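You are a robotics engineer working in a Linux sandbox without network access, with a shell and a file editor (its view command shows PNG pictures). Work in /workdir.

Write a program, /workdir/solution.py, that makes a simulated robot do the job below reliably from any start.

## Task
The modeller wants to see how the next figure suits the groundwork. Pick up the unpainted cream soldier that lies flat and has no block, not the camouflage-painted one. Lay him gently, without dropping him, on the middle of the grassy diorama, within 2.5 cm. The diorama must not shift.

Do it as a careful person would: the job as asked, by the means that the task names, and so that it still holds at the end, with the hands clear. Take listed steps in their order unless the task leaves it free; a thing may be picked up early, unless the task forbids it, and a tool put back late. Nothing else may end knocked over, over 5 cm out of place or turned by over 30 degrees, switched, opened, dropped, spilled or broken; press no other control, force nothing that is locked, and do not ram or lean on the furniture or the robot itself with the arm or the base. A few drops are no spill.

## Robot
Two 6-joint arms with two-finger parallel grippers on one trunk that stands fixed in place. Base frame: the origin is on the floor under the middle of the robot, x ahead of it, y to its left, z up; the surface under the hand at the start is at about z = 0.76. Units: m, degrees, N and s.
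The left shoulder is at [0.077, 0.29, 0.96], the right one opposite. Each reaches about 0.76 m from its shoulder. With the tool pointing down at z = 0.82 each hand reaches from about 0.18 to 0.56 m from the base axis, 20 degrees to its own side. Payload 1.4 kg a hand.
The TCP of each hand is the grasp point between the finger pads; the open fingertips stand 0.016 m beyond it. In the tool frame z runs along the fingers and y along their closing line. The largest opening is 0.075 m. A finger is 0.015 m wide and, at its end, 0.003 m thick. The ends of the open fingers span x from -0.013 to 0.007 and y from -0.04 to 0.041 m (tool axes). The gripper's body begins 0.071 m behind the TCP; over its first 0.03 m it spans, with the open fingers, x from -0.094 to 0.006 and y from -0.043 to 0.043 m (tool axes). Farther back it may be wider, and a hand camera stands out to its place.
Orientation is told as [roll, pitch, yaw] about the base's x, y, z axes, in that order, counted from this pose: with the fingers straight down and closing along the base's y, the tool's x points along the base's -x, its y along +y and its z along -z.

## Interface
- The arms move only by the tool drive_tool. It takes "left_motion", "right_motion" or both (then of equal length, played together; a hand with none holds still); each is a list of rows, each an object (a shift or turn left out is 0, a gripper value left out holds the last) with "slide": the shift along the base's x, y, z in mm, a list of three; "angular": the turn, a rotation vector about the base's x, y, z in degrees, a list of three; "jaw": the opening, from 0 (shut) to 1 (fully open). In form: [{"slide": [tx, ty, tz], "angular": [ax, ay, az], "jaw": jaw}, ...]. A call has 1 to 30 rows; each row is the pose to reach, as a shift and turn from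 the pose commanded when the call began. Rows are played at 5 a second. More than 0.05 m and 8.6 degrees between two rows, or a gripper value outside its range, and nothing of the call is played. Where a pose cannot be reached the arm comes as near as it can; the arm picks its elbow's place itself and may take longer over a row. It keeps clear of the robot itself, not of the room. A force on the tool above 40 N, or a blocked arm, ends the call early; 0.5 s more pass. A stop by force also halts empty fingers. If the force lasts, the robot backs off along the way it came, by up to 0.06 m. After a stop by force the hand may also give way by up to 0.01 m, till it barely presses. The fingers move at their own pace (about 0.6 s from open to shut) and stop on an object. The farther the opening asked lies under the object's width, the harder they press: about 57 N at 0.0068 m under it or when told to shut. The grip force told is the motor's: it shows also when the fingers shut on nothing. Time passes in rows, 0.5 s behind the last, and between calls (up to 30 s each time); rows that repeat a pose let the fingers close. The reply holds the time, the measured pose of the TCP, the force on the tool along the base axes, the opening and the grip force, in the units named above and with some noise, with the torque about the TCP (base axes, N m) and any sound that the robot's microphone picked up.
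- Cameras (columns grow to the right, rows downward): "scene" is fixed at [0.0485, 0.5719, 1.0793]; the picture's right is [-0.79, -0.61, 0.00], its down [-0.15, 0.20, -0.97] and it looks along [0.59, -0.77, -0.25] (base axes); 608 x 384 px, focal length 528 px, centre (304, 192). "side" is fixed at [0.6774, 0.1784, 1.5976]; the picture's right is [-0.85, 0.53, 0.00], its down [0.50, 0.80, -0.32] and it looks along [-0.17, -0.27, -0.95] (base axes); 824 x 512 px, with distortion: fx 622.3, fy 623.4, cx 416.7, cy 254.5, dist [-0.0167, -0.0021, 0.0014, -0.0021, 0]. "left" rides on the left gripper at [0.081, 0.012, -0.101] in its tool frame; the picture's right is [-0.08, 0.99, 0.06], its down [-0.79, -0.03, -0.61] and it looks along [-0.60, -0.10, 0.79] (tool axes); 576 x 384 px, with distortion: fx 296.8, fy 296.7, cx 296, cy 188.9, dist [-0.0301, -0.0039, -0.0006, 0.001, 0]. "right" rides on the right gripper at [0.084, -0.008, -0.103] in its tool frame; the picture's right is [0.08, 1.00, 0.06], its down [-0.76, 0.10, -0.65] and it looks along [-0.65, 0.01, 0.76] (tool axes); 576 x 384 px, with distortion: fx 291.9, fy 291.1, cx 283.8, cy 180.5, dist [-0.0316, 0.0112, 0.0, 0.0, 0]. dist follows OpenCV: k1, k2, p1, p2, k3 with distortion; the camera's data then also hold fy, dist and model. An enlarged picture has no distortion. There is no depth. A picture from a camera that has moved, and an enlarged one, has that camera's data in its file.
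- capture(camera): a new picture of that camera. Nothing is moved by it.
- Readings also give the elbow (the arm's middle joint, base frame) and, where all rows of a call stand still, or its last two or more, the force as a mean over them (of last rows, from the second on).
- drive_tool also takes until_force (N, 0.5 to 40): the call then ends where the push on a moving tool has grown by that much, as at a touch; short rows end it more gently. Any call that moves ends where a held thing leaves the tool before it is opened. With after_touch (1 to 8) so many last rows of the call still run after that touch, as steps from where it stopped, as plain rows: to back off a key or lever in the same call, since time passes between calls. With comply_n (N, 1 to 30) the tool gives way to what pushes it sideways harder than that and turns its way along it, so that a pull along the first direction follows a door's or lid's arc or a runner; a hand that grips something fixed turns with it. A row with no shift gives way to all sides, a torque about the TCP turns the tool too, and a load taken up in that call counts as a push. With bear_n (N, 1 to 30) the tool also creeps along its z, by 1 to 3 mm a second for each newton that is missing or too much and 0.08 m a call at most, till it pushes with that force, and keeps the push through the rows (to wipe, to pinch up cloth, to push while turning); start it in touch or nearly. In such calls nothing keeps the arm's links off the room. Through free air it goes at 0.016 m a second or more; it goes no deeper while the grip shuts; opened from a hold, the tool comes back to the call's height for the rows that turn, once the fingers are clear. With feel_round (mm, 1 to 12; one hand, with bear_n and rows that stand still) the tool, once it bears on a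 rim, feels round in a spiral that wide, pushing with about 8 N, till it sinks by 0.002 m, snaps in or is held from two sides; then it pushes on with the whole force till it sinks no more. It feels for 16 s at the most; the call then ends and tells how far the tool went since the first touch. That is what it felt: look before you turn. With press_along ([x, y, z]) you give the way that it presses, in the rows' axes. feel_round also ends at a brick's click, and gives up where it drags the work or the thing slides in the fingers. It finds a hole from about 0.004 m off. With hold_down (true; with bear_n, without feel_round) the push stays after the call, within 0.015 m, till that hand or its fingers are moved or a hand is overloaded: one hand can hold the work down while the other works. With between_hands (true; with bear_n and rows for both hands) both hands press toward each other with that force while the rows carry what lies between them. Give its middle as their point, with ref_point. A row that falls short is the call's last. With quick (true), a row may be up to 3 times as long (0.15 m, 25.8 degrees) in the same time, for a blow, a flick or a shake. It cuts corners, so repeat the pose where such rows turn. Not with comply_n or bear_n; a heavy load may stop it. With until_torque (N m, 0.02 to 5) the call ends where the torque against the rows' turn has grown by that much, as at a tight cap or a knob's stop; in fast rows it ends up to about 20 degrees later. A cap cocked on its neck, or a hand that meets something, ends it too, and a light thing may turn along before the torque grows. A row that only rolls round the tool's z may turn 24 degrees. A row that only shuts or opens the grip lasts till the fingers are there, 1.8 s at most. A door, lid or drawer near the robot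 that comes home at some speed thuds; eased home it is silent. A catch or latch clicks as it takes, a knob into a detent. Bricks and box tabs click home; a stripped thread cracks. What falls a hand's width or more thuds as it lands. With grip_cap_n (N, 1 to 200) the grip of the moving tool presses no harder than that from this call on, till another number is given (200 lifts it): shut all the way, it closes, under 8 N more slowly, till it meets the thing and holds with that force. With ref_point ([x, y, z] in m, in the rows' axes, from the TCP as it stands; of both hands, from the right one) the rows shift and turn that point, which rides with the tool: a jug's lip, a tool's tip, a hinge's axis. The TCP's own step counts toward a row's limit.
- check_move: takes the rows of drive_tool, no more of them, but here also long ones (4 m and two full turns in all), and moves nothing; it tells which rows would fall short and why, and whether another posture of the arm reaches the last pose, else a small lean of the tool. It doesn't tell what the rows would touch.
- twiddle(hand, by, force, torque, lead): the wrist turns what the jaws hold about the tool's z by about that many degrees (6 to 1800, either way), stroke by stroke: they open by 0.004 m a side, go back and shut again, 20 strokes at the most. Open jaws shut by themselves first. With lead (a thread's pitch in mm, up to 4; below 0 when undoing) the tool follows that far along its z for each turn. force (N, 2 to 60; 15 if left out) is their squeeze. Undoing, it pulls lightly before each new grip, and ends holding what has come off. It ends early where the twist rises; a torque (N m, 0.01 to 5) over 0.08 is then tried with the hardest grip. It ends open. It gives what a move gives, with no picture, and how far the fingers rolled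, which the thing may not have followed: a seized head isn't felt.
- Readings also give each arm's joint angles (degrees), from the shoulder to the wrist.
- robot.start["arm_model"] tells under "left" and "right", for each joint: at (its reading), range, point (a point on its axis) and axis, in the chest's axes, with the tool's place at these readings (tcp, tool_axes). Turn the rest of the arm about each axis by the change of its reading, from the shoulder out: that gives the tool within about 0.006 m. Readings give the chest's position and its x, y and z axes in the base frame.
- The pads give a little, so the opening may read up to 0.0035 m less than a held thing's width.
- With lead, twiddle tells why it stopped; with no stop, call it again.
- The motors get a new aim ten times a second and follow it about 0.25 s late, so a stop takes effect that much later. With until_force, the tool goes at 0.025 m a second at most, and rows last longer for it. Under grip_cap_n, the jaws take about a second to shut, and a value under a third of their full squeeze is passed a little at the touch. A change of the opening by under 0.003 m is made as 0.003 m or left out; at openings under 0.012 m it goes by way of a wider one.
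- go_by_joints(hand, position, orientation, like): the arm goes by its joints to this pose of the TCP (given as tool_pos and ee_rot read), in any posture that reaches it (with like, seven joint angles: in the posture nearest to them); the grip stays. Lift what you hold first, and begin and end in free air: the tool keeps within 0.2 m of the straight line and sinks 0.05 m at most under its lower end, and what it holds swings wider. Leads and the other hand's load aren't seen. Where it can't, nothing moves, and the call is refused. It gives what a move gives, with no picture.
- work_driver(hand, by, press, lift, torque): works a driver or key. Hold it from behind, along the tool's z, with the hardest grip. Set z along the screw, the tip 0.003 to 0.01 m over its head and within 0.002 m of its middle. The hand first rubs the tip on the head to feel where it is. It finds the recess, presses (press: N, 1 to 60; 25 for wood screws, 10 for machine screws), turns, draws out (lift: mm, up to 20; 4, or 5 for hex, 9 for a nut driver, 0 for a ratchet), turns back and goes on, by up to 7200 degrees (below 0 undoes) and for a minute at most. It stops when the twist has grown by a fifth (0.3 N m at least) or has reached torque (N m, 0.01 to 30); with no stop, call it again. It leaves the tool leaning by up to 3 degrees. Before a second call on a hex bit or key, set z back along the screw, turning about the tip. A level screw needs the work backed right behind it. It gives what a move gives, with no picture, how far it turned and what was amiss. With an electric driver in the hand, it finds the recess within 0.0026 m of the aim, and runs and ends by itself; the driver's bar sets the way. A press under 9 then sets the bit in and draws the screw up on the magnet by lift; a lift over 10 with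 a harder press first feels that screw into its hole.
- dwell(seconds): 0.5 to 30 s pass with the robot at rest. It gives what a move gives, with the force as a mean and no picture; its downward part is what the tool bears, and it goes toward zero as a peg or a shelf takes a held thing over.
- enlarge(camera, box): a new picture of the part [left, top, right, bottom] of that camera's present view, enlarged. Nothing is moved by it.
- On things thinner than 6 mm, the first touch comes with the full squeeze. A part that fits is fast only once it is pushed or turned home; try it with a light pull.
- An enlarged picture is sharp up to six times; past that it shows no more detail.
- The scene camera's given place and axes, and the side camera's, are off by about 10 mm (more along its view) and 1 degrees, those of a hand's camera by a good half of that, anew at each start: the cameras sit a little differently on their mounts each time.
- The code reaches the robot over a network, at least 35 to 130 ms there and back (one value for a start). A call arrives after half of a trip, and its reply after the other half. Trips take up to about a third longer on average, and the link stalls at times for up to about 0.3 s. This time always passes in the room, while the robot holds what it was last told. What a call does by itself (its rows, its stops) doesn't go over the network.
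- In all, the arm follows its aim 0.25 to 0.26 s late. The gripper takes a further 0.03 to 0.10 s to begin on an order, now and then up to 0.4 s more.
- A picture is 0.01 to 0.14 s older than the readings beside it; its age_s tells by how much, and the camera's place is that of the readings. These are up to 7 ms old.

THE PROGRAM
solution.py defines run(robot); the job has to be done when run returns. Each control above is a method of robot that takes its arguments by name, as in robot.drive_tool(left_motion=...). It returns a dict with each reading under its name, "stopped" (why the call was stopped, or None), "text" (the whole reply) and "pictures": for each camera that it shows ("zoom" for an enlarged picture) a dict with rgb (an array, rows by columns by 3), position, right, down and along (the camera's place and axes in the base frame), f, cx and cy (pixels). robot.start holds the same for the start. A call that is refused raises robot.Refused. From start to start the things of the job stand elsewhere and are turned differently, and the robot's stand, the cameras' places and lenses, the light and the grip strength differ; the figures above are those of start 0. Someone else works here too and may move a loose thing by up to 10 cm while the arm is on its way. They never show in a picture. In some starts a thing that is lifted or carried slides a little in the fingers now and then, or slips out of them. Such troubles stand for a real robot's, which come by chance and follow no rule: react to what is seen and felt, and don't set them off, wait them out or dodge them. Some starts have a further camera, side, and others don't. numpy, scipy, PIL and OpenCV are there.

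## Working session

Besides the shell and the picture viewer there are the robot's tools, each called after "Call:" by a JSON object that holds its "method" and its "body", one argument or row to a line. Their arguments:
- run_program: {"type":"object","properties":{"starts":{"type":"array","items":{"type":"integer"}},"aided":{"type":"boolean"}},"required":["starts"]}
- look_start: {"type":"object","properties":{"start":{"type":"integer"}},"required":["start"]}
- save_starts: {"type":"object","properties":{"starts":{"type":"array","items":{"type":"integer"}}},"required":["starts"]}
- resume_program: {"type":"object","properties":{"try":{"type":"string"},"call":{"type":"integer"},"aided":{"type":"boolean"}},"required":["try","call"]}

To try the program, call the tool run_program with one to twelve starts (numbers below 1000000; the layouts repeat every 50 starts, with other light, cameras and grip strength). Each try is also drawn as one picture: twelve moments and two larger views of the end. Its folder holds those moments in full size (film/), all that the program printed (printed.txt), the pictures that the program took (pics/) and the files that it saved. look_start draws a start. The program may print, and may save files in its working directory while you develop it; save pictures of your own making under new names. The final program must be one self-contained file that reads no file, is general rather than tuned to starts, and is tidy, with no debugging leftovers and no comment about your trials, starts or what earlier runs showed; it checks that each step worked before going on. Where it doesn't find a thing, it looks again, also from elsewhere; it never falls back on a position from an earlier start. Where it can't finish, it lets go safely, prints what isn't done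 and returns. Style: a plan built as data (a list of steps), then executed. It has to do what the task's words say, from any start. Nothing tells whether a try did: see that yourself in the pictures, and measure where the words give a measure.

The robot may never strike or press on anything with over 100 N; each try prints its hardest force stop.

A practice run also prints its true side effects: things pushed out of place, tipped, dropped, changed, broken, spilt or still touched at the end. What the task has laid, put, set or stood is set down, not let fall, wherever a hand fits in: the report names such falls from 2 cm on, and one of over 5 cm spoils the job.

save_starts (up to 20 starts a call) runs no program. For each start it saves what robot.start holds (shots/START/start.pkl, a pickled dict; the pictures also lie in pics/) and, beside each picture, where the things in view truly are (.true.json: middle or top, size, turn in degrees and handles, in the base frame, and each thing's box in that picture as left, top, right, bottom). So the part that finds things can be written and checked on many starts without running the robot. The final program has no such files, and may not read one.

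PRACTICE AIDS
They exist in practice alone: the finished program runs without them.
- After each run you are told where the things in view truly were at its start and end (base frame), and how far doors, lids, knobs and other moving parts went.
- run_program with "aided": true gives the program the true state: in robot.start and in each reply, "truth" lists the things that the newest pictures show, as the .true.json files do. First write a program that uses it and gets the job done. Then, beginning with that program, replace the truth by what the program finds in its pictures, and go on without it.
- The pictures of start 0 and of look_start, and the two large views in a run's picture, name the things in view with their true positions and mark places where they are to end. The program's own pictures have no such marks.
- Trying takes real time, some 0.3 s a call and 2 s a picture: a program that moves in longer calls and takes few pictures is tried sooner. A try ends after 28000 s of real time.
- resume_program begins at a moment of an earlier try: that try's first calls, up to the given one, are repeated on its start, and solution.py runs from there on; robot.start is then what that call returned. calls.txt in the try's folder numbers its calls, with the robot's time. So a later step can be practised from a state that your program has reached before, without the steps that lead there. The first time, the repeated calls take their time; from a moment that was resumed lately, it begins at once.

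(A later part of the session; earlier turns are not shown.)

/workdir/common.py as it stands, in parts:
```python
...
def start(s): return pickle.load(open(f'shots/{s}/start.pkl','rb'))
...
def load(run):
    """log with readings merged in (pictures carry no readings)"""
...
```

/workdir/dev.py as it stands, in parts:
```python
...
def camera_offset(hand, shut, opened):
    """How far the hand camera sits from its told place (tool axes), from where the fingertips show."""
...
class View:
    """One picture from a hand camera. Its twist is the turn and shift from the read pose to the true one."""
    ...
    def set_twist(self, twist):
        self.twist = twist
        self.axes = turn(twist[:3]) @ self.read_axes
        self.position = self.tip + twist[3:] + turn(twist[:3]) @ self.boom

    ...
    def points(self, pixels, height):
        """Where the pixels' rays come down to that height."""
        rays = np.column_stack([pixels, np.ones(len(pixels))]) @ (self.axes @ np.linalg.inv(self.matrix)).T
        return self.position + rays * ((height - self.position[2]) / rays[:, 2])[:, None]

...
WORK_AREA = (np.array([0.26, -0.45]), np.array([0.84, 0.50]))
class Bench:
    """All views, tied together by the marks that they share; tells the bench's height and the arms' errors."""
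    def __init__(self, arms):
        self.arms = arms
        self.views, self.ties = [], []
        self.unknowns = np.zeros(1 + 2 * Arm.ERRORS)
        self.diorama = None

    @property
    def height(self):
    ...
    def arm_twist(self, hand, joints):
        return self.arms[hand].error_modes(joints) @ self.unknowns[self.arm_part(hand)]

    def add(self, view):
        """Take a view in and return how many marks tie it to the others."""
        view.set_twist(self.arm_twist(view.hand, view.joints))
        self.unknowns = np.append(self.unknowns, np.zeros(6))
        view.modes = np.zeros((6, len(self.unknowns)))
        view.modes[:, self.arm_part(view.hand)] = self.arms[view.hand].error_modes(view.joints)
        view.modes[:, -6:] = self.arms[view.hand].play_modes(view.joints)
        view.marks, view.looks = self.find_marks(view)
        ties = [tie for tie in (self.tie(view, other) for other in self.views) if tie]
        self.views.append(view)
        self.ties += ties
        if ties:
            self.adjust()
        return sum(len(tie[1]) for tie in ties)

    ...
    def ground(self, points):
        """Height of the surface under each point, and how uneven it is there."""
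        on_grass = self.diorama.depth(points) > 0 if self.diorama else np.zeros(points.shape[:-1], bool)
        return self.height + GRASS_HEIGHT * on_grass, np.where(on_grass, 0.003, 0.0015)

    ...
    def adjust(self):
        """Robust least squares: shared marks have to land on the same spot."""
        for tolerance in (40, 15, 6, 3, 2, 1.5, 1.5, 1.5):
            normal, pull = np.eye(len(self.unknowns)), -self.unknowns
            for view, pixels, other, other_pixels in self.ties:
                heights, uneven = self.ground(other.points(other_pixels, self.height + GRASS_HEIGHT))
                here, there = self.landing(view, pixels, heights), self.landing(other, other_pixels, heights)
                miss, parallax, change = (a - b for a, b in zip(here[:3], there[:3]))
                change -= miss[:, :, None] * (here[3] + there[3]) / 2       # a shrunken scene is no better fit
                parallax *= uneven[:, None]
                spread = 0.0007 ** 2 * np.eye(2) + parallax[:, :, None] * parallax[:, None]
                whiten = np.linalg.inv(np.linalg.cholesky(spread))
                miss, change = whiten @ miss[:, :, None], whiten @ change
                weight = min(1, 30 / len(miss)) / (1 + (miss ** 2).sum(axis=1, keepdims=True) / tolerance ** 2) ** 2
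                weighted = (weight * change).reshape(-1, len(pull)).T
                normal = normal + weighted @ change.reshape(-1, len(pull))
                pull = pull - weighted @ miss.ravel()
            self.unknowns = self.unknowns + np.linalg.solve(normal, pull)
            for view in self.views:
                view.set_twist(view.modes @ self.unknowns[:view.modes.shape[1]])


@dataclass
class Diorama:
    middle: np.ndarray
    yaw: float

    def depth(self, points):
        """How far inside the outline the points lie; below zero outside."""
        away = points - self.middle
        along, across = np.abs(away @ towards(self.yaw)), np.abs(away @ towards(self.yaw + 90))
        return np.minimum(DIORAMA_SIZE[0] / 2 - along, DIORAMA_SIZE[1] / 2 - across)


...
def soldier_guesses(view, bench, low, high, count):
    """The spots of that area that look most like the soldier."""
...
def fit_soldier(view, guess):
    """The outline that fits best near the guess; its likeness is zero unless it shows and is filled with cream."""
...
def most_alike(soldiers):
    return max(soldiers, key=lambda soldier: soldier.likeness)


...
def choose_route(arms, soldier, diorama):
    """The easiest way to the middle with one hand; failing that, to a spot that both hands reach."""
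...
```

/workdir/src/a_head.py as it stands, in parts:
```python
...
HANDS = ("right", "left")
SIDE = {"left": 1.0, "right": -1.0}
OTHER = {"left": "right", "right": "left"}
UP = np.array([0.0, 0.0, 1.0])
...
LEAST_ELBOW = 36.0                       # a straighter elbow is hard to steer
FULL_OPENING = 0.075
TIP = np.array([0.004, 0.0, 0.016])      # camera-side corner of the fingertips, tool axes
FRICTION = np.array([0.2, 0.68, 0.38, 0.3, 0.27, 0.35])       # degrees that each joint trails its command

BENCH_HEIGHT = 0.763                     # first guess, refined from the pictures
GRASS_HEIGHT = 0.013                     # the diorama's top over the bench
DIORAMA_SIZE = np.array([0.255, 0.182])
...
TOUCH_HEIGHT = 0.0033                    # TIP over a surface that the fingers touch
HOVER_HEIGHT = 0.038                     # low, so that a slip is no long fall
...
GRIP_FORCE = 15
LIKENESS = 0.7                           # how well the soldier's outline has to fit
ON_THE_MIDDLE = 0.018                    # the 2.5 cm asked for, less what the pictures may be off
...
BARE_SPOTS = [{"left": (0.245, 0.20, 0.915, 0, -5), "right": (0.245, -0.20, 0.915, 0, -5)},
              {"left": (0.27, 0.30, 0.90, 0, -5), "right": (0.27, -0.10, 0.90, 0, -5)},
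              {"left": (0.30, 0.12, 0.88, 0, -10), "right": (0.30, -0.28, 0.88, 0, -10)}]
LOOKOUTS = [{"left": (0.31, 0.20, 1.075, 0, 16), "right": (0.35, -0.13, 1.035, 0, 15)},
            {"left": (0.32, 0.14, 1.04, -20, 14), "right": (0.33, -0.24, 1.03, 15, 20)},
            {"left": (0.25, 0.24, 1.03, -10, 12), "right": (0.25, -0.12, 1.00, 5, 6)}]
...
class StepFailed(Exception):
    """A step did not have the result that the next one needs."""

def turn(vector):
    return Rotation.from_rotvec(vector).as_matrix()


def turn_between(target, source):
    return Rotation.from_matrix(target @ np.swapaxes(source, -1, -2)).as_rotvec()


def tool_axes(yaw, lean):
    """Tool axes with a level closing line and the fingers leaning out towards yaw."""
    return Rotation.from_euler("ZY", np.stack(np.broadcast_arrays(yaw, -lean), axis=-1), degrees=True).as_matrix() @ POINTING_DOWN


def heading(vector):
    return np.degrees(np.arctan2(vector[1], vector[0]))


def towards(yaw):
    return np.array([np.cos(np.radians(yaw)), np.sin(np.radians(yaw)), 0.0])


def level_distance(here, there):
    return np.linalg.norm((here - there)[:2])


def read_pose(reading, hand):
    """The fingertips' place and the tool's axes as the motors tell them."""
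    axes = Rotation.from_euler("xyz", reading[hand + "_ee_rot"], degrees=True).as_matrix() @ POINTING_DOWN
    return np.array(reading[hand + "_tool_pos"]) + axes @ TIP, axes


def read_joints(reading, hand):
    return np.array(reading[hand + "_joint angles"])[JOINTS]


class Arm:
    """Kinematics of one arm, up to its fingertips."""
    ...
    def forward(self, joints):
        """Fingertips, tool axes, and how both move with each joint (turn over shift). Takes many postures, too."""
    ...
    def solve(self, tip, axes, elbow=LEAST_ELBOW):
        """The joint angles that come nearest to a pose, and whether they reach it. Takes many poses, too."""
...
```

```bash
cd /workdir && cat > src/f_hand.py <<'E'
class Hand:
    """Moves one hand and takes its pictures."""

    def __init__(self, robot, name):
        self.robot, self.name, self.arm = robot, name, Arm(robot.start, name)
        self.reading = robot.start
        self.command = read_pose(robot.start, name)
        self.camera_offset = None

    @property
    def joints(self):
        return read_joints(self.reading, self.name)

    @property
    def opening(self):
        return self.reading[self.name + "_opening"]

    @property
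    def holding(self):
        return self.opening > 0.003 and self.reading[self.name + "_finger_force"] > GRIP_FORCE / 3

    def tip(self, bench):
        """Where the fingertips truly are."""
        return read_pose(self.reading, self.name)[0] + bench.hand_twist(self.name, self.joints)[3:]

    def drive(self, poses, jaw=None):
        """Command these fingertip poses, a row each."""
        origin, source = self.command
        rows = [{"slide": (1000 * (tip - origin - (axes - source) @ TIP)).tolist(),
                 "angular": np.degrees(turn_between(axes, source)).tolist(),
                 **({} if jaw is None else {"jaw": min(1.0, float(jaw) / FULL_OPENING)})} for tip, axes in poses]
        self.reading = self.robot.drive_tool(**{self.name + "_motion": rows}, grip_cap_n=GRIP_FORCE)
        self.command = poses[-1]
        trouble = self.reading["stopped"] or ("out of reach" in self.reading["text"] and "a pose was out of reach")
        if trouble:
            self.command = read_pose(self.reading, self.name)
            raise MoveStopped(trouble)

    def set_opening(self, opening):
        self.drive([self.command] * 6, opening)

    def move(self, bench, tip, axes, pace=0.025):
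        """Ease along a straight line to a true pose, leading each joint by its friction."""
        twist = bench.hand_twist(self.name, self.arm.solve(tip, axes)[0])
        here, tool = read_pose(self.reading, self.name)
        shift, swing = tip - twist[3:] - here, turn_between(turn(-twist[:3]) @ axes, tool)
        rows = int(np.clip(max(np.linalg.norm(shift) / pace, np.linalg.norm(swing) / 0.06) + 1, 4, 29))
        share = (1 - np.cos(np.linspace(0, np.pi, rows + 1)))[:, None] / 2
        path = self.arm.solve(here + share * shift, turn(share * swing) @ tool, LEAST_ELBOW - 5)[0]
        lead = np.clip(self.arm.solve(*self.command, LEAST_ELBOW - 10)[0] - path[0], -FRICTION, FRICTION)
        poses = []
        for before, joints in zip(path, path[1:]):
            lead = np.clip(lead + 3 * (joints - before), -FRICTION, FRICTION)
            poses.append(self.arm.forward(joints + lead)[:2])
        self.drive(poses + poses[-1:])

    def move_to(self, bench, pose):
        self.move(bench, np.array(pose[:3]), tool_axes(*pose[3:]))

    def rise(self, bench, height):
        twist = bench.hand_twist(self.name, self.joints)
        axes = turn(twist[:3]) @ read_pose(self.reading, self.name)[1]
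        self.move(bench, np.r_[self.tip(bench)[:2], height], axes, pace=0.008)

    def touch_down(self, bench, surface):
        """Sink until the hand trails its command more than in free air. Returns its gap to the expected surface."""
        def state():
            return (self.tip(bench)[2] - surface - TOUCH_HEIGHT,
                    read_pose(self.reading, self.name)[0][2] - self.command[0][2])

        (gap, lag), free_lag = state(), 0.010
        log = [(gap, lag)] #DBG
        while lag - free_lag < np.interp(gap, [-0.006, -0.003, 0.0005, 0.004], [0.007, 0.002, 0.002, 0.008]):
            if gap < -0.03:
                raise StepFailed("there is no surface under the hand")
            before, step = gap, np.clip(gap - 0.004, 0.0015, 0.004)
            try:
                self.drive([(self.command[0] - step * UP, self.command[1])])
            except MoveStopped as e: #DBG
                print("touch stopped", e, (np.array(log).T * 1000).round(1)); return state()[0] #DBG
            except MoveStopped:
                return state()[0]
            gap, lag = state()
            log.append((gap, lag)) #DBG
            if gap > 0.002 and before - gap > 0.55 * step:
                free_lag = min(lag, 0.012)
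        print("touch gap, lag", (np.array(log).T * 1000).round(1)) #DBG
        self.drive([(self.command[0] + (lag - free_lag) * UP, self.command[1])] * 2)
        return gap

    def picture(self, box=None):
        rows, columns, _ = self.robot.start["pictures"][self.name]["rgb"].shape
        reply = self.robot.enlarge(camera=self.name, box=box or [0, 0, columns, rows])
        return {**self.reading, "pictures": reply["pictures"]}

    def view(self, box=None):
        return View(self.picture(box), self.name, self.camera_offset)

    def zoom(self, wide, point, radius):
        """An enlarged view round a point of a wide view from the same pose."""
        size = np.array(wide.rgb.shape[1::-1])
        half = size / 2 * np.clip(2 * wide.matrix[0, 0] * radius / np.linalg.norm(point - wide.position) / size[0], 0.17, 1)
        centre = np.clip(wide.pixels(point), half, size - half)
        view = self.view(np.r_[centre - half, centre + half].round().astype(int).tolist())
        view.set_twist(wide.twist)
        return view


E
cat > src/g_job.py <<'E'
class Job:
    """The steps of the job. Each raises StepFailed unless it has its result."""

    def __init__(self, robot):
        self.hands = {name: Hand(robot, name) for name in HANDS}
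        self.arms = {name: hand.arm for name, hand in self.hands.items()}
        self.bench = Bench(self.arms)
        self.lookout = 0
        self.overviews = []
        self.soldier = self.route = self.hand = None
        self.laid = False

    def calibrate(self):
        for spots in BARE_SPOTS:
            for name, hand in self.hands.items():
                if hand.camera_offset is None:
                    hand.move_to(self.bench, spots[name])
                    pictures = []
                    for opening in (0, FULL_OPENING):
                        hand.set_opening(opening)
                        pictures.append(hand.picture(FINGER_BOX))
                    hand.camera_offset = camera_offset(name, *pictures)
                    print("offset", name, hand.camera_offset) #DBG
        if any(hand.camera_offset is None for hand in self.hands.values()):
            raise StepFailed("a camera does not show its fingertips")

    def not_seen(self, what):
        """The failure for a thing that does not show; the next survey is made from elsewhere."""
        self.lookout = (self.lookout + 1) % len(LOOKOUTS)
        return StepFailed(f"{what} is not to be seen from here")

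    def survey(self):
        for name, pose in LOOKOUTS[self.lookout].items():
            self.hands[name].move_to(self.bench, pose)
        self.bench = Bench(self.arms)
        self.overviews = [self.hands[name].view() for name in ("left", "right")]
        if sum(self.bench.add(view) for view in self.overviews) < LEAST_TIES:
            raise self.not_seen("the bench")
        print("survey ties", sum(len(t[1]) for t in self.bench.ties)) #DBG

    def find_diorama(self):
        for wide in self.overviews:
            diorama = find_diorama(wide, self.bench.height)
            if diorama:
                self.bench.pin_diorama(diorama, wide)
                self.bench.add(self.hands[wide.hand].zoom(wide, diorama.middle, 0.22))
                self.bench.pin_diorama(find_diorama(wide, self.bench.height) or self.bench.diorama, wide)
                print("diorama", wide.hand, self.bench.diorama, np.round(diorama.stats, 2)) #DBG
                return
        raise self.not_seen("the diorama")

    def find_soldier(self):
        guesses = [(fit_soldier(wide, guess), wide) for wide in self.overviews
                   for guess in soldier_guesses(wide, self.bench, *WORK_AREA, 6)]
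        for guess, wide in sorted(guesses, key=lambda option: -option[0].likeness)[:5]:
            close = self.hands[wide.hand].zoom(wide, guess.hips, 0.12)
            soldier = fit_soldier(close, guess)
            print("guess", wide.hand, guess, soldier.likeness) #DBG
            if soldier.likeness > LIKENESS:
                self.bench.add(close)
                self.soldier = fit_soldier(close, soldier)
                return
        raise self.not_seen("the cream soldier")

    def choose(self):
        self.route = choose_route(self.arms, self.soldier, self.bench.diorama)
        print(self.route) #DBG
        if self.route is None:
            raise StepFailed("no hand reaches from the soldier to the diorama")
        self.hand, idle = self.hands[self.route.hand], self.hands[OTHER[self.route.hand]]
        side = SIDE[idle.name]
        idle.move_to(self.bench, (0.30, 0.30 * side, 1.07, -30 * side, 25))

    def sight_soldier(self):
        """Find him again from close by, near where he was."""
        view = self.hand.view()
        if self.bench.add(view) < LEAST_TIES:
            raise StepFailed("the close view does not match the survey")
        hips = self.soldier.hips
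        guesses = soldier_guesses(view, self.bench, hips - 0.07, hips + 0.07, 2)
        guesses.append(replace(self.soldier, hips=np.r_[hips[:2], self.bench.ground(hips)[0]]))
        soldier = most_alike(fit_soldier(view, guess) for guess in guesses)
        print("sight", soldier, "tip", self.hand.tip(self.bench)) #DBG
        if (soldier.likeness < LIKENESS - 0.05 or level_distance(soldier.hips, hips) > 0.025
                or abs(towards(soldier.yaw + 90) @ towards(self.soldier.yaw)) > 0.25):
            raise StepFailed("the soldier is no longer where he was")
        self.soldier = soldier

    def grip_pose(self, height, back=0.0):
        yaw = self.soldier.yaw + self.route.grip_turn
        return self.soldier.hips - (0.003 + back) * towards(yaw) + height * UP, tool_axes(yaw, self.route.lean)

    def approach(self):
        self.hand.move(self.bench, *self.grip_pose(0.095, back=0.03))
        self.sight_soldier()
        room = abs(self.bench.diorama.depth(self.soldier.hips))
        self.hand.set_opening(np.clip(room + 0.002, 0.025, 0.036) + 0.05 * np.sin(np.radians(self.route.grip_turn)) ** 2)
        for tolerance in (0.002, 0.0025, 0.003, 0.005):
            self.hand.move(self.bench, *self.grip_pose(HOVER_HEIGHT), pace=0.012)
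            self.sight_soldier()
            tip, axes = self.grip_pose(HOVER_HEIGHT)
            miss = tip - self.hand.tip(self.bench)
            if abs(miss @ axes[:, 1]) < tolerance and level_distance(miss, 0) < 2.5 * tolerance:
                return
        raise StepFailed("the fingers do not come over the soldier")

    def grip(self):
        if self.hand.touch_down(self.bench, self.soldier.hips[2]) > 0.005:
            raise StepFailed("the fingers met something on their way down")
        self.laid = False
        self.hand.set_opening(0)
        print("grip", self.hand.opening, self.hand.reading[self.hand.name + "_finger_force"], self.hand.tip(self.bench) - self.soldier.hips) #DBG
        if not self.hand.holding:
            raise StepFailed("the fingers shut on nothing")

    def still_held(self):
        if not self.hand.holding:
            raise StepFailed("the soldier has slipped out of the fingers")

    def lift(self):
        self.hand.rise(self.bench, self.bench.height + HOVER_HEIGHT)
        self.still_held()

    def lay_spot(self):
        return np.r_[(self.bench.diorama.middle + self.route.spot)[:2], self.bench.height + HOVER_HEIGHT]

    def carry(self):
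        for tolerance in (0.005, 0.007, 0.015):
            self.hand.move(self.bench, self.lay_spot(), tool_axes(self.route.yaw, self.route.lean), pace=0.012)
            self.still_held()
            if self.bench.add(self.hand.view()) < LEAST_TIES:
                raise StepFailed("the view over the diorama does not match the survey")
            print("over", self.hand.tip(self.bench) - self.lay_spot(), self.hand.opening) #DBG
            if level_distance(self.hand.tip(self.bench), self.lay_spot()) < tolerance:
                return
        raise StepFailed("the hand does not come over the spot")

    def lay(self):
        self.hand.touch_down(self.bench, self.bench.ground(self.hand.tip(self.bench))[0])
        self.still_held()
        self.hand.set_opening(self.hand.opening + 0.02)
        if self.hand.holding:
            raise StepFailed("the fingers did not open")
        self.laid = True

    def withdraw(self):
        if self.hand.tip(self.bench)[2] < self.bench.height + 0.07:
            self.hand.rise(self.bench, self.bench.height + 0.08)
        self.hand.move_to(self.bench, LOOKOUTS[self.lookout][self.hand.name])
        self.hand.set_opening(FULL_OPENING)
        self.hand = None

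    def check(self):
        off = level_distance(self.soldier.middle, self.bench.diorama.middle)
        if off > ON_THE_MIDDLE or not self.laid:
            raise StepFailed(f"he is {off * 100:.1f} cm from the middle and has yet to be laid on it")
        print(f"The soldier lies {off * 100:.1f} cm from the middle of the diorama.")

    def let_go(self):
        """Set down whatever is held where it is, and take the hand away."""
        if self.hand and self.hand.holding:
            self.lay()
        if self.hand:
            self.withdraw()


@dataclass
class Step:
    name: str
    action: Callable
    again_from: str = "survey the bench"      # where the plan goes on if this step fails


def build_plan(job):
    return [
        Step("match the cameras to the fingertips", job.calibrate, "match the cameras to the fingertips"),
        Step("survey the bench", job.survey),
        Step("find the diorama", job.find_diorama),
        Step("find the cream soldier", job.find_soldier),
        Step("choose the hand and its way", job.choose),
        Step("bring the fingers over him", job.approach),
        Step("grip him at the hips", job.grip),
        Step("lift him", job.lift),
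        Step("carry him over the diorama", job.carry, "survey the result"),
        Step("lay him down", job.lay),
        Step("take the hand away", job.withdraw, "survey the result"),
        Step("survey the result", job.survey, "survey the result"),
        Step("find the diorama again", job.find_diorama, "survey the result"),
        Step("find the soldier again", job.find_soldier, "survey the result"),
        Step("see him lie on the middle", job.check, "choose the hand and its way"),
    ]


def run(robot):
    job = Job(robot)
    plan = build_plan(job)
    names = [step.name for step in plan]

    def worked(step):
        try:
            print("--", step.name) #DBG
            step.action()
        except (StepFailed, robot.Refused) as trouble:
            print(f"Could not yet {step.name}: {trouble}.")
            return False
        return True

    at = setbacks = 0
    while at < len(plan) and setbacks < PATIENCE:
        if worked(plan[at]):
            at += 1
        else:
            worked(Step("let go", job.let_go))
            at, setbacks = names.index(plan[at].again_from), setbacks + 1
    if at < len(plan):
        print("Not done: " + "; ".join(names[at:]) + ".")
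E
python - <<'E'
p='/workdir/src/a_head.py'; s=open(p).read()
s=s.replace('''def turn(vector):''','''class MoveStopped(StepFailed):
    """The robot ended a move early."""


def turn(vector):''',1)
s=s.replace('''LIKENESS = 0.7 ''','''FINGER_BOX = [118, 80, 458, 307]         # the part of a hand camera's picture that shows the fingertips
LEAST_TIES = 15                          # marks that a view has to share with the others
PATIENCE = 10                            # failed steps before giving up
LIKENESS = 0.7 ''',1)
open(p,'w').write(s)
p='/workdir/src/b_view.py'; s=open(p).read()
s=s.replace('''        self.diorama = None

''','''        self.diorama = self.pins = None

''',1)
s=s.replace('''    def add(self, view):''','''    def hand_twist(self, hand, joints):
        """The arm's twist, with the play that its latest view showed."""
        latest = [view for view in self.views if view.hand == hand][-1:]
        return self.arm_twist(hand, joints) + sum(view.twist - self.arm_twist(hand, view.joints) for view in latest)

    def pin_diorama(self, diorama, view):
        """Fix the diorama to the view that shows it, so that it follows when that view is adjusted."""
        self.diorama = diorama
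        self.pins = view, view.pixels(diorama.middle + np.outer([0, 0.1], towards(diorama.yaw)))

    def add(self, view):''',1)
s=s.replace('''                view.set_twist(view.modes @ self.unknowns[:view.modes.shape[1]])
''','''                view.set_twist(view.modes @ self.unknowns[:view.modes.shape[1]])
            if self.pins:
                view, pixels = self.pins
                middle, ahead = view.points(pixels, self.height + GRASS_HEIGHT)
                self.diorama = Diorama(middle, heading(ahead - middle))

''',1)
open(p,'w').write(s)
E
cat > debug_tail.py <<'E'


import builtins, pickle, time, traceback
np.set_printoptions(suppress=True, linewidth=250, precision=4, legacy='1.25')
_lines = []
def print(*a):
    s = ' '.join(str(x) for x in a); _lines.append(s)
    if ECHO: builtins.print(s)
ECHO = False
class Recorder:
    def __init__(s, robot):
        s.robot, s.start, s.Refused, s.calls = robot, robot.start, robot.Refused, []
        s.T = {t['name']: t for t in robot.start.get('truth', [])}
    def __getattr__(s, name):
        def call(**kw):
            r = getattr(s.robot, name)(**kw); s.calls.append((name, kw, r))
            for t in r.get('truth', []):
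                o = s.T.get(t['name'])
                if o and 'centre' in t and np.linalg.norm(np.subtract(t['centre'], o['centre'])) > .0005:
                    print('   TRUTH', len(s.calls), t['name'], t['centre'], t.get('yaw'), t.get('tilt'), 'by', np.subtract(t['centre'], o['centre']))
                s.T[t['name']] = t
            return r
        return call
_run = run
def run(robot):
    r = Recorder(robot); t = time.process_time()
    try: _run(r)
    except Exception: print('CRASH', traceback.format_exc())
    finally:
        pickle.dump((r.start, r.calls), open('calls.pkl', 'wb')); open('out.txt', 'w').write('\n'.join(_lines) + '\n')
        builtins.print('\n'.join(l[:160] if not l.startswith('CRASH') else l for l in _lines if l.startswith(('Could', 'Not', 'The', 'CRASH'))), 'cpu %.0f' % (time.process_time() - t))
E
cat > mk.sh <<'E'
#!/bin/bash
cd /workdir; cat src/*.py > dev.py
if [ "$1" = final ]; then grep -v '#DBG' dev.py > solution.py; else cat dev.py debug_tail.py > solution.py; fi
python -c "import solution"
E
chmod +x mk.sh; ./mk.sh; python -c "import numpy; print(numpy.__version__)"
```

```text
2.3.5
```

Call:
{"method": "run_program", "body": {
  "starts": [204],
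  "aided": true
}}

```text
start 204: the program ran to its end; ended at 121 s after 68 calls; force stops 0; side effects: none; picture: runs/008_start204/film.png
truly, at the start (base frame, m): unpainted figurine middle [0.57, -0.089, 0.775], turned -83.0 degrees; grassy diorama middle [0.531, 0.082, 0.778], turned 0.0 degrees; sand decal sheet middle [0.567, -0.184, 0.771], its own corners [[0.496, -0.134, 0.771], [0.505, -0.241, 0.771], [0.641, -0.23, 0.771], [0.634, -0.139, 0.771]], 100% lying open; green decal sheet middle [0.596, -0.194, 0.771], its own corners [[0.517, -0.136, 0.772], [0.526, -0.261, 0.772], [0.675, -0.25, 0.771], [0.666, -0.124, 0.771]], 100% lying open; blue paper towel middle [0.575, -0.046, 0.77], its own corners [[0.429, 0.22, 0.77], [0.472, -0.331, 0.77], [0.703, -0.313, 0.77], [0.689, 0.24, 0.77]], 100% lying open; decal water dish middle [0.47, -0.407, 0.78], turned -109.0 degrees; camouflaged figurine middle [0.657, -0.104, 0.802], turned -125.0 degrees; red round paint brush middle [0.503, 0.3, 0.77], turned 5.0 degrees; green craft mat middle [0.65, -0.013, 0.768], turned -86.0 degrees; blue mop dusting brush middle [0.501, 0.325, 0.771], turned 4.0 degrees; black flat pigment brush middle [0.499, 0.349, 0.77], turned 3.0 degrees; tank crew box lid middle [0.737, -0.137, 0.886], turned to -0.0 degrees (shut 0.0, open 170.0); yellow liner brush middle [0.497, 0.374, 0.769], turned 4.0 degrees; tank crew box middle [0.739, -0.137, 0.828], turned -100.0 degrees; mixing cup middle [0.589, -0.427, 0.785], turned -100.0 degrees; rust jar lid middle [0.723, -0.049, 0.807], turned -84.0 degrees
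truly, at the end (base frame, m): unpainted figurine middle [0.533, 0.078, 0.788], turned -53.0 degrees; grassy diorama middle [0.531, 0.082, 0.778], turned 0.0 degrees; sand decal sheet middle [0.567, -0.184, 0.771], its own corners [[0.496, -0.134, 0.771], [0.505, -0.241, 0.771], [0.641, -0.23, 0.771], [0.634, -0.139, 0.771]], 100% lying open; blue paper towel middle [0.575, -0.046, 0.77], its own corners [[0.429, 0.22, 0.77], [0.472, -0.33, 0.77], [0.703, -0.313, 0.77], [0.689, 0.24, 0.77]], 100% lying open; green decal sheet middle [0.596, -0.193, 0.771], its own corners [[0.517, -0.136, 0.772], [0.526, -0.261, 0.772], [0.675, -0.25, 0.771], [0.666, -0.124, 0.771]], 100% lying open; red round paint brush middle [0.503, 0.3, 0.77], turned 5.0 degrees; blue mop dusting brush middle [0.501, 0.325, 0.771], turned 4.0 degrees; black flat pigment brush middle [0.499, 0.349, 0.77], turned 3.0 degrees; yellow liner brush middle [0.497, 0.374, 0.769], turned 4.0 degrees; camouflaged figurine middle [0.657, -0.104, 0.802], turned -125.0 degrees; decal water dish middle [0.47, -0.407, 0.78], turned -109.0 degrees; tank turret middle [0.498, 0.487, 0.824], turned to -0.0 degrees (shut 0.0, open 90.0); tank crew box lid middle [0.737, -0.137, 0.886], turned to -0.0 degrees (shut 0.0, open 170.0); green craft mat middle [0.65, -0.013, 0.768], turned -86.0 degrees; model tank middle [0.499, 0.486, 0.788], turned -17.0 degrees
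truly, parts that move: tank crew box lid turns from 0 (shut) to 170 (open) degrees: -0 at the start, -0 to -0 on the way, -0 at the end; water warmer switch turns from -7 (shut) to 7 (open) degrees: -7 at the start, -7 to -7 on the way, -7 at the end; tank turret turns from 0 (shut) to 90 (open) degrees: -0 at the start, -0 to -0 on the way, -0 at the end; tank barrel turns from 0 (shut) to 20 (open) degrees: -0 at the start, -0 to -0 on the way, -0 at the end; right turret hatch turns from 0 (shut) to 110 (open) degrees: -0 at the start, -0 to -0 on the way, -0 at the end; left turret hatch turns from 0 (shut) to 110 (open) degrees: -0 at the start, -0 to -0 on the way, -0 at the end
The soldier lies 0.6 cm from the middle of the diorama. cpu 38
```

```bash
cd /workdir && cut -c1-220 runs/008_start204/out.txt
```

```text
-- match the cameras to the fingertips
offset right [-0.0007 -0.0062  0.0047]
offset left [-0.0087  0.0001  0.0159]
-- survey the bench
survey ties 196
-- find the diorama
diorama left Diorama(middle=array([0.5424, 0.0831, 0.7763]), yaw=-0.04345067082570275) [ 1.    0.77 -0.77]
-- find the cream soldier
guess right Soldier(hips=array([ 0.583 , -0.0855,  0.7633]), yaw=8.186462165179858, face=1, size=0.9878217096326855, likeness=0.8260885526890178) 0.8437124846122434
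-- choose the hand and its way
Route(hand='right', lean=36, grip_turn=0.0, spot=array([-0., -0., -0.]), yaw=38.42393437524251)
-- bring the fingers over him
sight Soldier(hips=array([ 0.5768, -0.0865,  0.7674]), yaw=7.761373416633749, face=1, size=1.0291533350444115, likeness=0.8637523112251267) tip [ 0.5447 -0.0844  0.8547]
sight Soldier(hips=array([ 0.5758, -0.0869,  0.7675]), yaw=7.800796963516925, face=1, size=1.0356746198581177, likeness=0.8598650080992802) tip [ 0.5723 -0.0865  0.8054]
-- grip him at the hips
   TRUTH 37 unpainted figurine [0.571, -0.089, 0.775] -83.0 90 by [0.001 0.    0.   ]
touch gap, lag [[34.6 32.6 29.3 26.8 22.9 18.1 15.3 12.   6.1  5.4  3.4  2.7  0.4 -0.8 -1.  -0.8]
 [ 3.6  5.7  6.4  7.9  8.   7.3  8.5  9.2  7.3  8.7  8.2  9.1  8.2  8.5  9.9 11.6]]
   TRUTH 39 unpainted figurine [0.57, -0.086, 0.774] -83.0 90 by [-0.001  0.003 -0.001]
   TRUTH 39 green decal sheet [0.596, -0.193, 0.771] None None by [0.    0.001 0.   ]
grip 0.0125 15.2 [0.0021 0.0029 0.0027]
-- lift him
   TRUTH 40 unpainted figurine [0.568, -0.087, 0.805] -83.0 91 by [-0.002 -0.001  0.031]
-- carry him over the diorama
   TRUTH 41 unpainted figurine [0.534, 0.072, 0.81] -53.0 91 by [-0.034  0.159  0.005]
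over [ 0.0043 -0.0039 -0.0004] 0.0125
   TRUTH 43 unpainted figurine [0.529, 0.076, 0.805] -53.0 92 by [-0.005  0.004 -0.005]
over [ 0.0005 -0.0006 -0.0055] 0.0125
-- lay him down
   TRUTH 45 unpainted figurine [0.529, 0.076, 0.804] -53.0 91 by [ 0.     0.    -0.001]
   TRUTH 46 unpainted figurine [0.529, 0.076, 0.802] -53.0 91 by [ 0.     0.    -0.002]
   TRUTH 47 unpainted figurine [0.529, 0.076, 0.799] -53.0 91 by [ 0.     0.    -0.003]
   TRUTH 48 unpainted figurine [0.53, 0.077, 0.8] -53.0 91 by [0.001 0.001 0.001]
   TRUTH 49 unpainted figurine [0.53, 0.077, 0.797] -53.0 90 by [ 0.     0.    -0.003]
   TRUTH 50 unpainted figurine [0.531, 0.078, 0.797] -53.0 90 by [0.001 0.001 0.   ]
   TRUTH 51 unpainted figurine [0.531, 0.078, 0.795] -53.0 90 by [ 0.     0.    -0.002]
   TRUTH 53 unpainted figurine [0.531, 0.078, 0.794] -53.0 90 by [ 0.     0.    -0.001]
   TRUTH 54 unpainted figurine [0.532, 0.079, 0.794] -53.0 90 by [0.001 0.001 0.   ]
   TRUTH 56 unpainted figurine [0.532, 0.079, 0.792] -53.0 90 by [ 0.     0.    -0.002]
   TRUTH 57 unpainted figurine [0.532, 0.079, 0.791] -53.0 90 by [ 0.     0.    -0.001]
touch gap, lag [[16.2 14.7 12.2  9.6  9.8  6.8  7.6  5.   5.   3.9  4.   3.6  1.2  0.7]
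 [-9.2 -6.7 -5.2 -3.8  0.5  1.5  5.1  6.   7.5  8.   9.6 10.7  9.8 10.8]]
   TRUTH 59 unpainted figurine [0.533, 0.078, 0.788] -53.0 91 by [ 0.001 -0.001 -0.003]
-- take the hand away
-- survey the result
survey ties 224
-- find the diorama again
diorama left Diorama(middle=array([0.5358, 0.0808, 0.7764]), yaw=-0.4062830280772662) [ 1.    0.73 -0.8 ]
-- find the soldier again
guess right Soldier(hips=array([0.539 , 0.079 , 0.7764]), yaw=36.304668796361646, face=1, size=0.9908919050565441, likeness=0.8347450296842182) 0.813224549692193
-- see him lie on the middle
The soldier lies 0.6 cm from the middle of the diorama.
```

View /workdir/runs/008_start204/film.png

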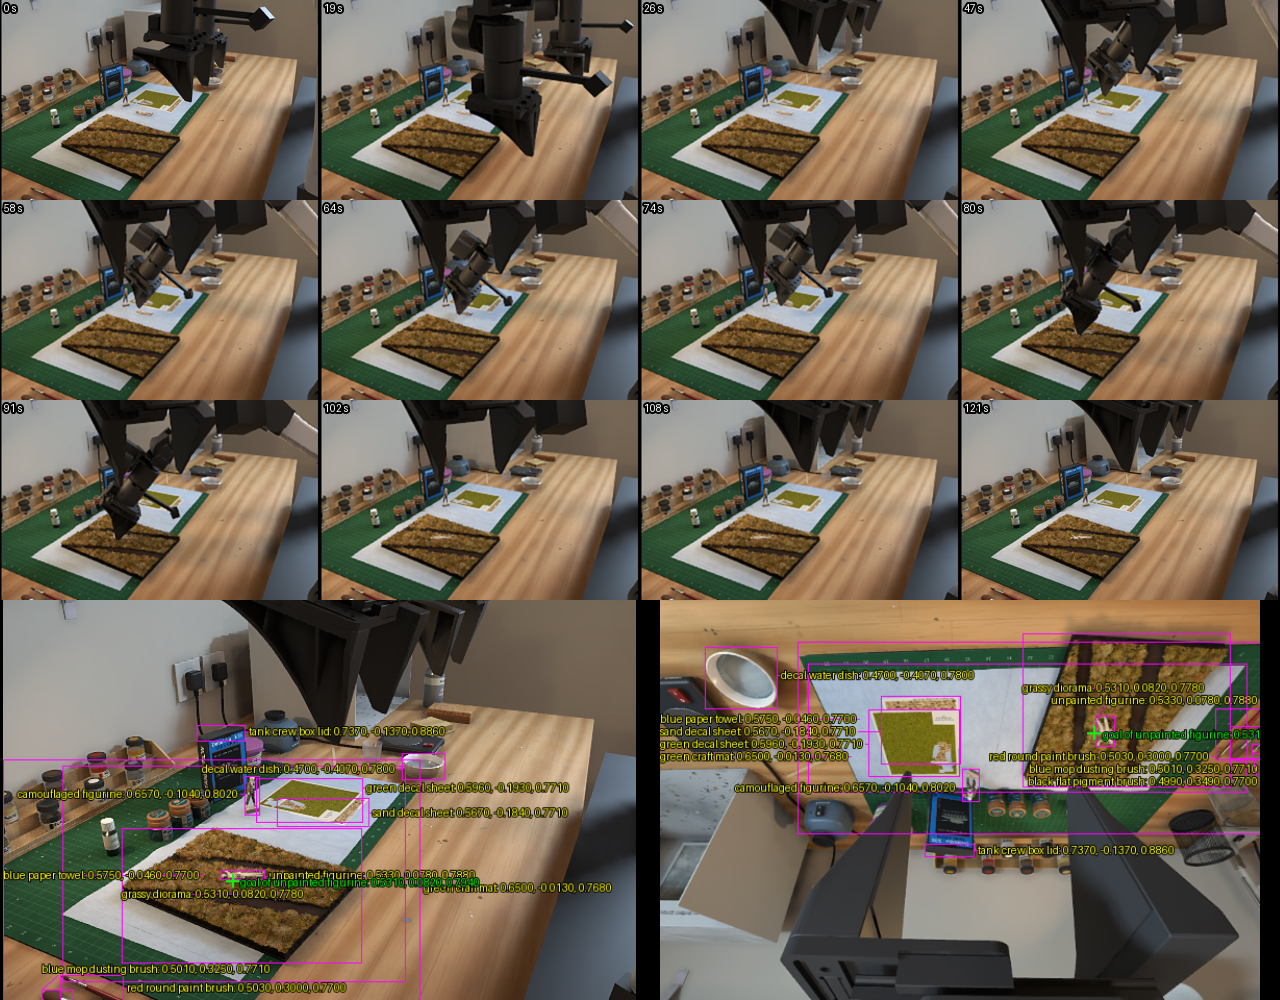

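```bash
cd /workdir && cat > t_calls.py <<'E'
import sys,glob
from common import *; from dev import *
np.set_printoptions(suppress=True,linewidth=220,precision=1)
st,C=pickle.load(open(sorted(glob.glob(f'runs/*_start{sys.argv[1]}'))[-1]+'/calls.pkl','rb'))
for i,(n,kw,r) in enumerate(C,1):
    if not int(sys.argv[2])<=i<=int(sys.argv[3]): continue
    if n!='drive_tool': print(i,n,kw); continue
    h='left' if 'left_motion' in kw else 'right'
    print(i,h[0],len(kw[h+'_motion']),r['time'],read_pose(r,h)[0]*1000,r[h+'_ee_rot'],read_joints(r,h),r[h+'_opening'],r[h+'_finger_force'],r[h+'_wrist_force'],r['stopped'] or '')
E
python t_calls.py 204 20 43
```

```text
20 r 6 52.3 [547.5 -80.8 858. ] [1.0, -36.1, 9.6] [26.  38.3 82.4 24.1 98.6 13.3] 0.0353 0.1 [-2.4, -1.0, -0.3] 
21 r 6 54.1 [572.3 -83.2 808.7] [0.6, -36.3, 9.6] [24.6 46.9 79.3 18.3 98.2 12.1] 0.0353 0.0 [-5.8, -2.1, 0.2] 
22 enlarge {'camera': 'right', 'box': [0, 0, 576, 384]}
23 r 1 56.5 [574.5 -82.3 806.8] [0.7, -36.7, 9.6] [24.6 47.2 79.3 17.6 98.2 12.1] 0.0353 0.0 [-1.2, -0.6, 2.4] 
24 r 1 57.3 [575.7 -81.9 803.5] [0.8, -36.8, 9.5] [24.6 47.7 79.3 16.9 98.2 12.1] 0.0353 0.1 [-3.6, -1.3, 1.3] 
25 r 1 58.1 [576.6 -81.2 801. ] [0.9, -37.1, 9.5] [24.6 48.1 79.4 16.2 98.2 12.1] 0.0353 0.0 [1.7, 0.3, 2.9] 
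26 r 1 58.9 [576.9 -81.5 797.1] [0.9, -37.1, 9.5] [24.5 48.4 79.7 15.5 98.2 12.1] 0.0353 0.0 [-0.4, 0.8, 1.4] 
27 r 1 59.7 [576.9 -81.2 792.4] [0.8, -37.0, 9.5] [24.6 49.  79.7 15.1 98.2 12.1] 0.0353 0.0 [0.0, -0.1, 1.8] 
28 r 1 60.5 [577.2 -81.4 789.6] [0.9, -37.1, 9.5] [24.5 49.3 80.1 14.3 98.2 12.1] 0.0353 0.0 [-1.9, -1.1, 1.8] 
29 r 1 61.2 [578.1 -81.  786.3] [0.9, -37.2, 9.5] [24.5 49.7 80.1 13.7 98.2 12.1] 0.0353 0.2 [0.2, 0.9, 2.5] 
30 r 1 62.0 [577.1 -81.3 780.4] [0.8, -37.0, 9.5] [24.5 50.3 80.4 13.2 98.2 12.1] 0.0353 0.0 [-3.3, -0.8, 1.4] 
31 r 1 62.8 [577.3 -81.4 779.7] [0.9, -37.1, 9.5] [24.5 50.3 80.6 12.8 98.2 12.1] 0.0353 0.2 [-2.1, -0.2, 2.7] 
32 r 1 63.6 [577.2 -80.7 777.7] [0.9, -37.1, 9.5] [24.6 50.5 80.6 12.5 98.2 12.1] 0.0353 0.0 [-5.3, -2.7, 1.7] 
33 r 1 64.4 [577.9 -80.8 777. ] [0.9, -37.2, 9.5] [24.6 50.7 80.6 12.2 98.2 12.1] 0.0353 0.1 [-0.5, 0.9, 1.3] 
34 r 1 65.2 [577.  -81.2 774.7] [0.8, -37.0, 9.5] [24.6 50.9 80.6 12.2 98.2 12.1] 0.0353 0.1 [-0.9, -0.8, 1.2] 
35 r 1 66.0 [577.3 -81.1 773.5] [0.9, -37.1, 9.5] [24.6 51.  80.8 11.9 98.2 12.1] 0.0353 0.0 [-4.0, -1.4, 1.9] 
36 r 1 66.8 [577.9 -80.9 773.3] [0.9, -37.2, 9.5] [24.6 51.1 80.8 11.6 98.2 12.1] 0.0353 0.0 [-0.7, 0.3, 3.1] 
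37 r 1 67.7 [578.1 -80.8 773.6] [0.9, -37.3, 9.5] [24.6 51.1 80.9 11.5 98.2 12.1] 0.0353 0.0 [0.6, 0.8, 1.9] 
38 r 2 68.7 [578.1 -80.8 773.7] [0.9, -37.3, 9.5] [24.6 51.  80.9 11.6 98.2 12.1] 0.0353 0.1 [-0.5, 1.5, 2.4] 
39 r 6 72.0 [578.2 -80.6 773.8] [1.0, -37.3, 9.4] [24.5 51.1 80.8 11.5 98.1 12.1] 0.0125 15.2 [-0.9, -0.4, 1.9] 
40 r 6 74.0 [576.8 -81.8 804.7] [0.9, -36.7, 9.5] [24.5 47.9 78.6 17.5 98.1 12.1] 0.0125 15.0 [0.6, -0.3, -2.1] 
41 r 16 78.0 [536.7  83.2 810.9] [0.5, -36.8, 40.3] [38.4 60.  54.5 28.6 88.4 -1.5] 0.0125 14.6 [-5.1, -5.4, -0.4] 
42 enlarge {'camera': 'right', 'box': [0, 0, 576, 384]}
43 r 5 80.3 [532.1  86.4 807.1] [0.6, -36.8, 40.0] [39.  59.8 55.7 27.7 88.8 -0.8] 0.0125 15.0 [7.7, 6.7, -0.9] 
```

```bash
cd /workdir && python - <<'E'
p='/workdir/src/f_hand.py'; s=open(p).read()
a=s.index('        (gap, lag), free_lag = state()'); b=s.index('    def picture(')
s=s[:a]+'''        (gap, lag), free_lags = state(), []
        log = [(gap, lag)] #DBG
        while True:
            excess = lag - max(free_lags, default=0.010)
            if excess > np.interp(gap, [-0.007, -0.004, 0, 0.004], [0.006, 0.002, 0.002, 0.007]) and lag > 0.007:
                break
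            if gap < -0.03:
                raise StepFailed("there is no surface under the hand")
            step, (gap_before, lag_before) = np.clip(gap - 0.004, 0.0015, 0.004), (gap, lag)
            try:
                self.drive([(self.command[0] - step * UP, self.command[1])])
            except MoveStopped as e: #DBG
                print("The touch stopped", e, (np.array(log).T * 1000).round(1)); return state()[0] #DBG
            except MoveStopped:
                return state()[0]
            gap, lag = state()
            log.append((gap, lag)) #DBG
            if gap_before - gap > 0.7 * step and not -0.004 < gap_before < -0.001:
                free_lags.append(np.clip(max(lag, lag_before), 0.004, 0.013))
        print("touch gap, lag", (np.array(log).T * 1000).round(1)) #DBG
        self.drive([(self.command[0] + excess * UP, self.command[1])] * 2)
        return gap

'''+s[b:]
open(p,'w').write(s)
p='/workdir/src/g_job.py'; s=open(p).read()
s=s.replace('''        yaw = self.soldier.yaw + self.route.grip_turn
        return self.soldier.hips - (0.003 + back) * towards(yaw) + height * UP, tool_axes(yaw, self.route.lean)
''','''        return (self.hand.short_of(self.soldier.hips, DRIFT + back) + height * UP,
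                tool_axes(self.soldier.yaw + self.route.grip_turn, self.route.lean))
''')
s=s.replace('''        if self.hand.touch_down(self.bench, self.soldier.hips[2]) > 0.005:
''','''        self.grip_gap = self.hand.touch_down(self.bench, self.soldier.hips[2])
        if self.grip_gap > 0.005:
''')
s=s.replace("        self.laid = False\n\n    def calibrate","        self.grip_gap, self.laid = 0.0, False\n\n    def calibrate")
s=s.replace("self.bench.ground(self.hand.tip(self.bench))[0])","self.bench.ground(self.hand.tip(self.bench))[0] + self.grip_gap)")
s=s.replace('''        return np.r_[(self.bench.diorama.middle + self.route.spot)[:2], self.bench.height + HOVER_HEIGHT]
''','''        """Where the fingertips hover, for his middle to come down on the chosen spot."""
        laid = replace(self.soldier, yaw=self.route.yaw - self.route.grip_turn)
        hips = self.bench.diorama.middle + self.route.spot + laid.hips - laid.middle
        return np.r_[self.hand.short_of(hips, DRIFT)[:2], self.bench.height + HOVER_HEIGHT]
''')
s=s.replace("(0.005, 0.007, 0.015)","(0.008, 0.010, 0.015)")
open(p,'w').write(s)
p='/workdir/src/f_hand.py'; s=open(p).read()
s=s.replace('''    def drive(self''','''    def short_of(self, point, distance):
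        return point - distance * towards(heading(point - self.arm.points[0]))

    def drive(self''',1)
open(p,'w').write(s)
p='/workdir/src/a_head.py'; s=open(p).read()
s=s.replace('''
BENCH_HEIGHT =''','''DRIFT = 0.004                            # so far a sinking hand drifts away from its shoulder

BENCH_HEIGHT =''',1)
open(p,'w').write(s)
E
./mk.sh
cat > rep.py <<'E'
import sys,glob,re,pickle,numpy as np
np.set_printoptions(suppress=True,linewidth=220,precision=1)
for d in sorted(glob.glob(f'runs/{sys.argv[1]}_start*')):
    L=open(d+'/out.txt').read(); st,C=pickle.load(open(d+'/calls.pkl','rb'))
    print(d[5:],[f'{h[0]}{l}/{g}' for h,l,g in re.findall(r"hand='(\w+)', lean=(\d+), grip_turn=(-?\d+)",L)],'like',[x[:4] for x in re.findall(r'sight .*likeness=([\d.]+)',L)],'grip',re.findall(r'\ngrip ([\d.]+) [\d.]+ (.*)',L),'overs',L.count('\nover'),end=' ')
    for g,l in re.findall(r'touch gap, lag \[\[(.*)\]\n \[(.*)\]\]',L): print('t(%s,%s)'%(g.split()[-1],l.split()[-1]),end=' ')
    if 'truth' in st:
        T={t['name']:t for t in st['truth']}; T0=dict(T); held=False
        for n,kw,r in C:
            old=dict(T); T.update({t['name']:t for t in r.get('truth',[])})
            for k in T: T0.setdefault(k,T[k])
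            if n=='drive_tool':
                h='left' if 'left_motion' in kw else 'right'; now=r[h+'_opening']>.003 and r[h+'_finger_force']>5
                if held and not now: print('release',1000*np.subtract(T['unpainted figurine']['centre'],old['unpainted figurine']['centre']),end=' ')
                held=now
        print('off',1000*np.subtract(T['unpainted figurine']['centre'],T['grassy diorama']['centre'])[:2],'moved',{k:(1000*np.subtract(T[k]['centre'],T0[k]['centre'])).round().tolist() for k in T if k!='unpainted figurine' and 'centre' in T[k] and np.abs(np.subtract(T[k]['centre'],T0[k]['centre'])).max()>(.0005 if 'dio' in k else .0015)},end='')
    print()
E
```

```text
(no output)
```

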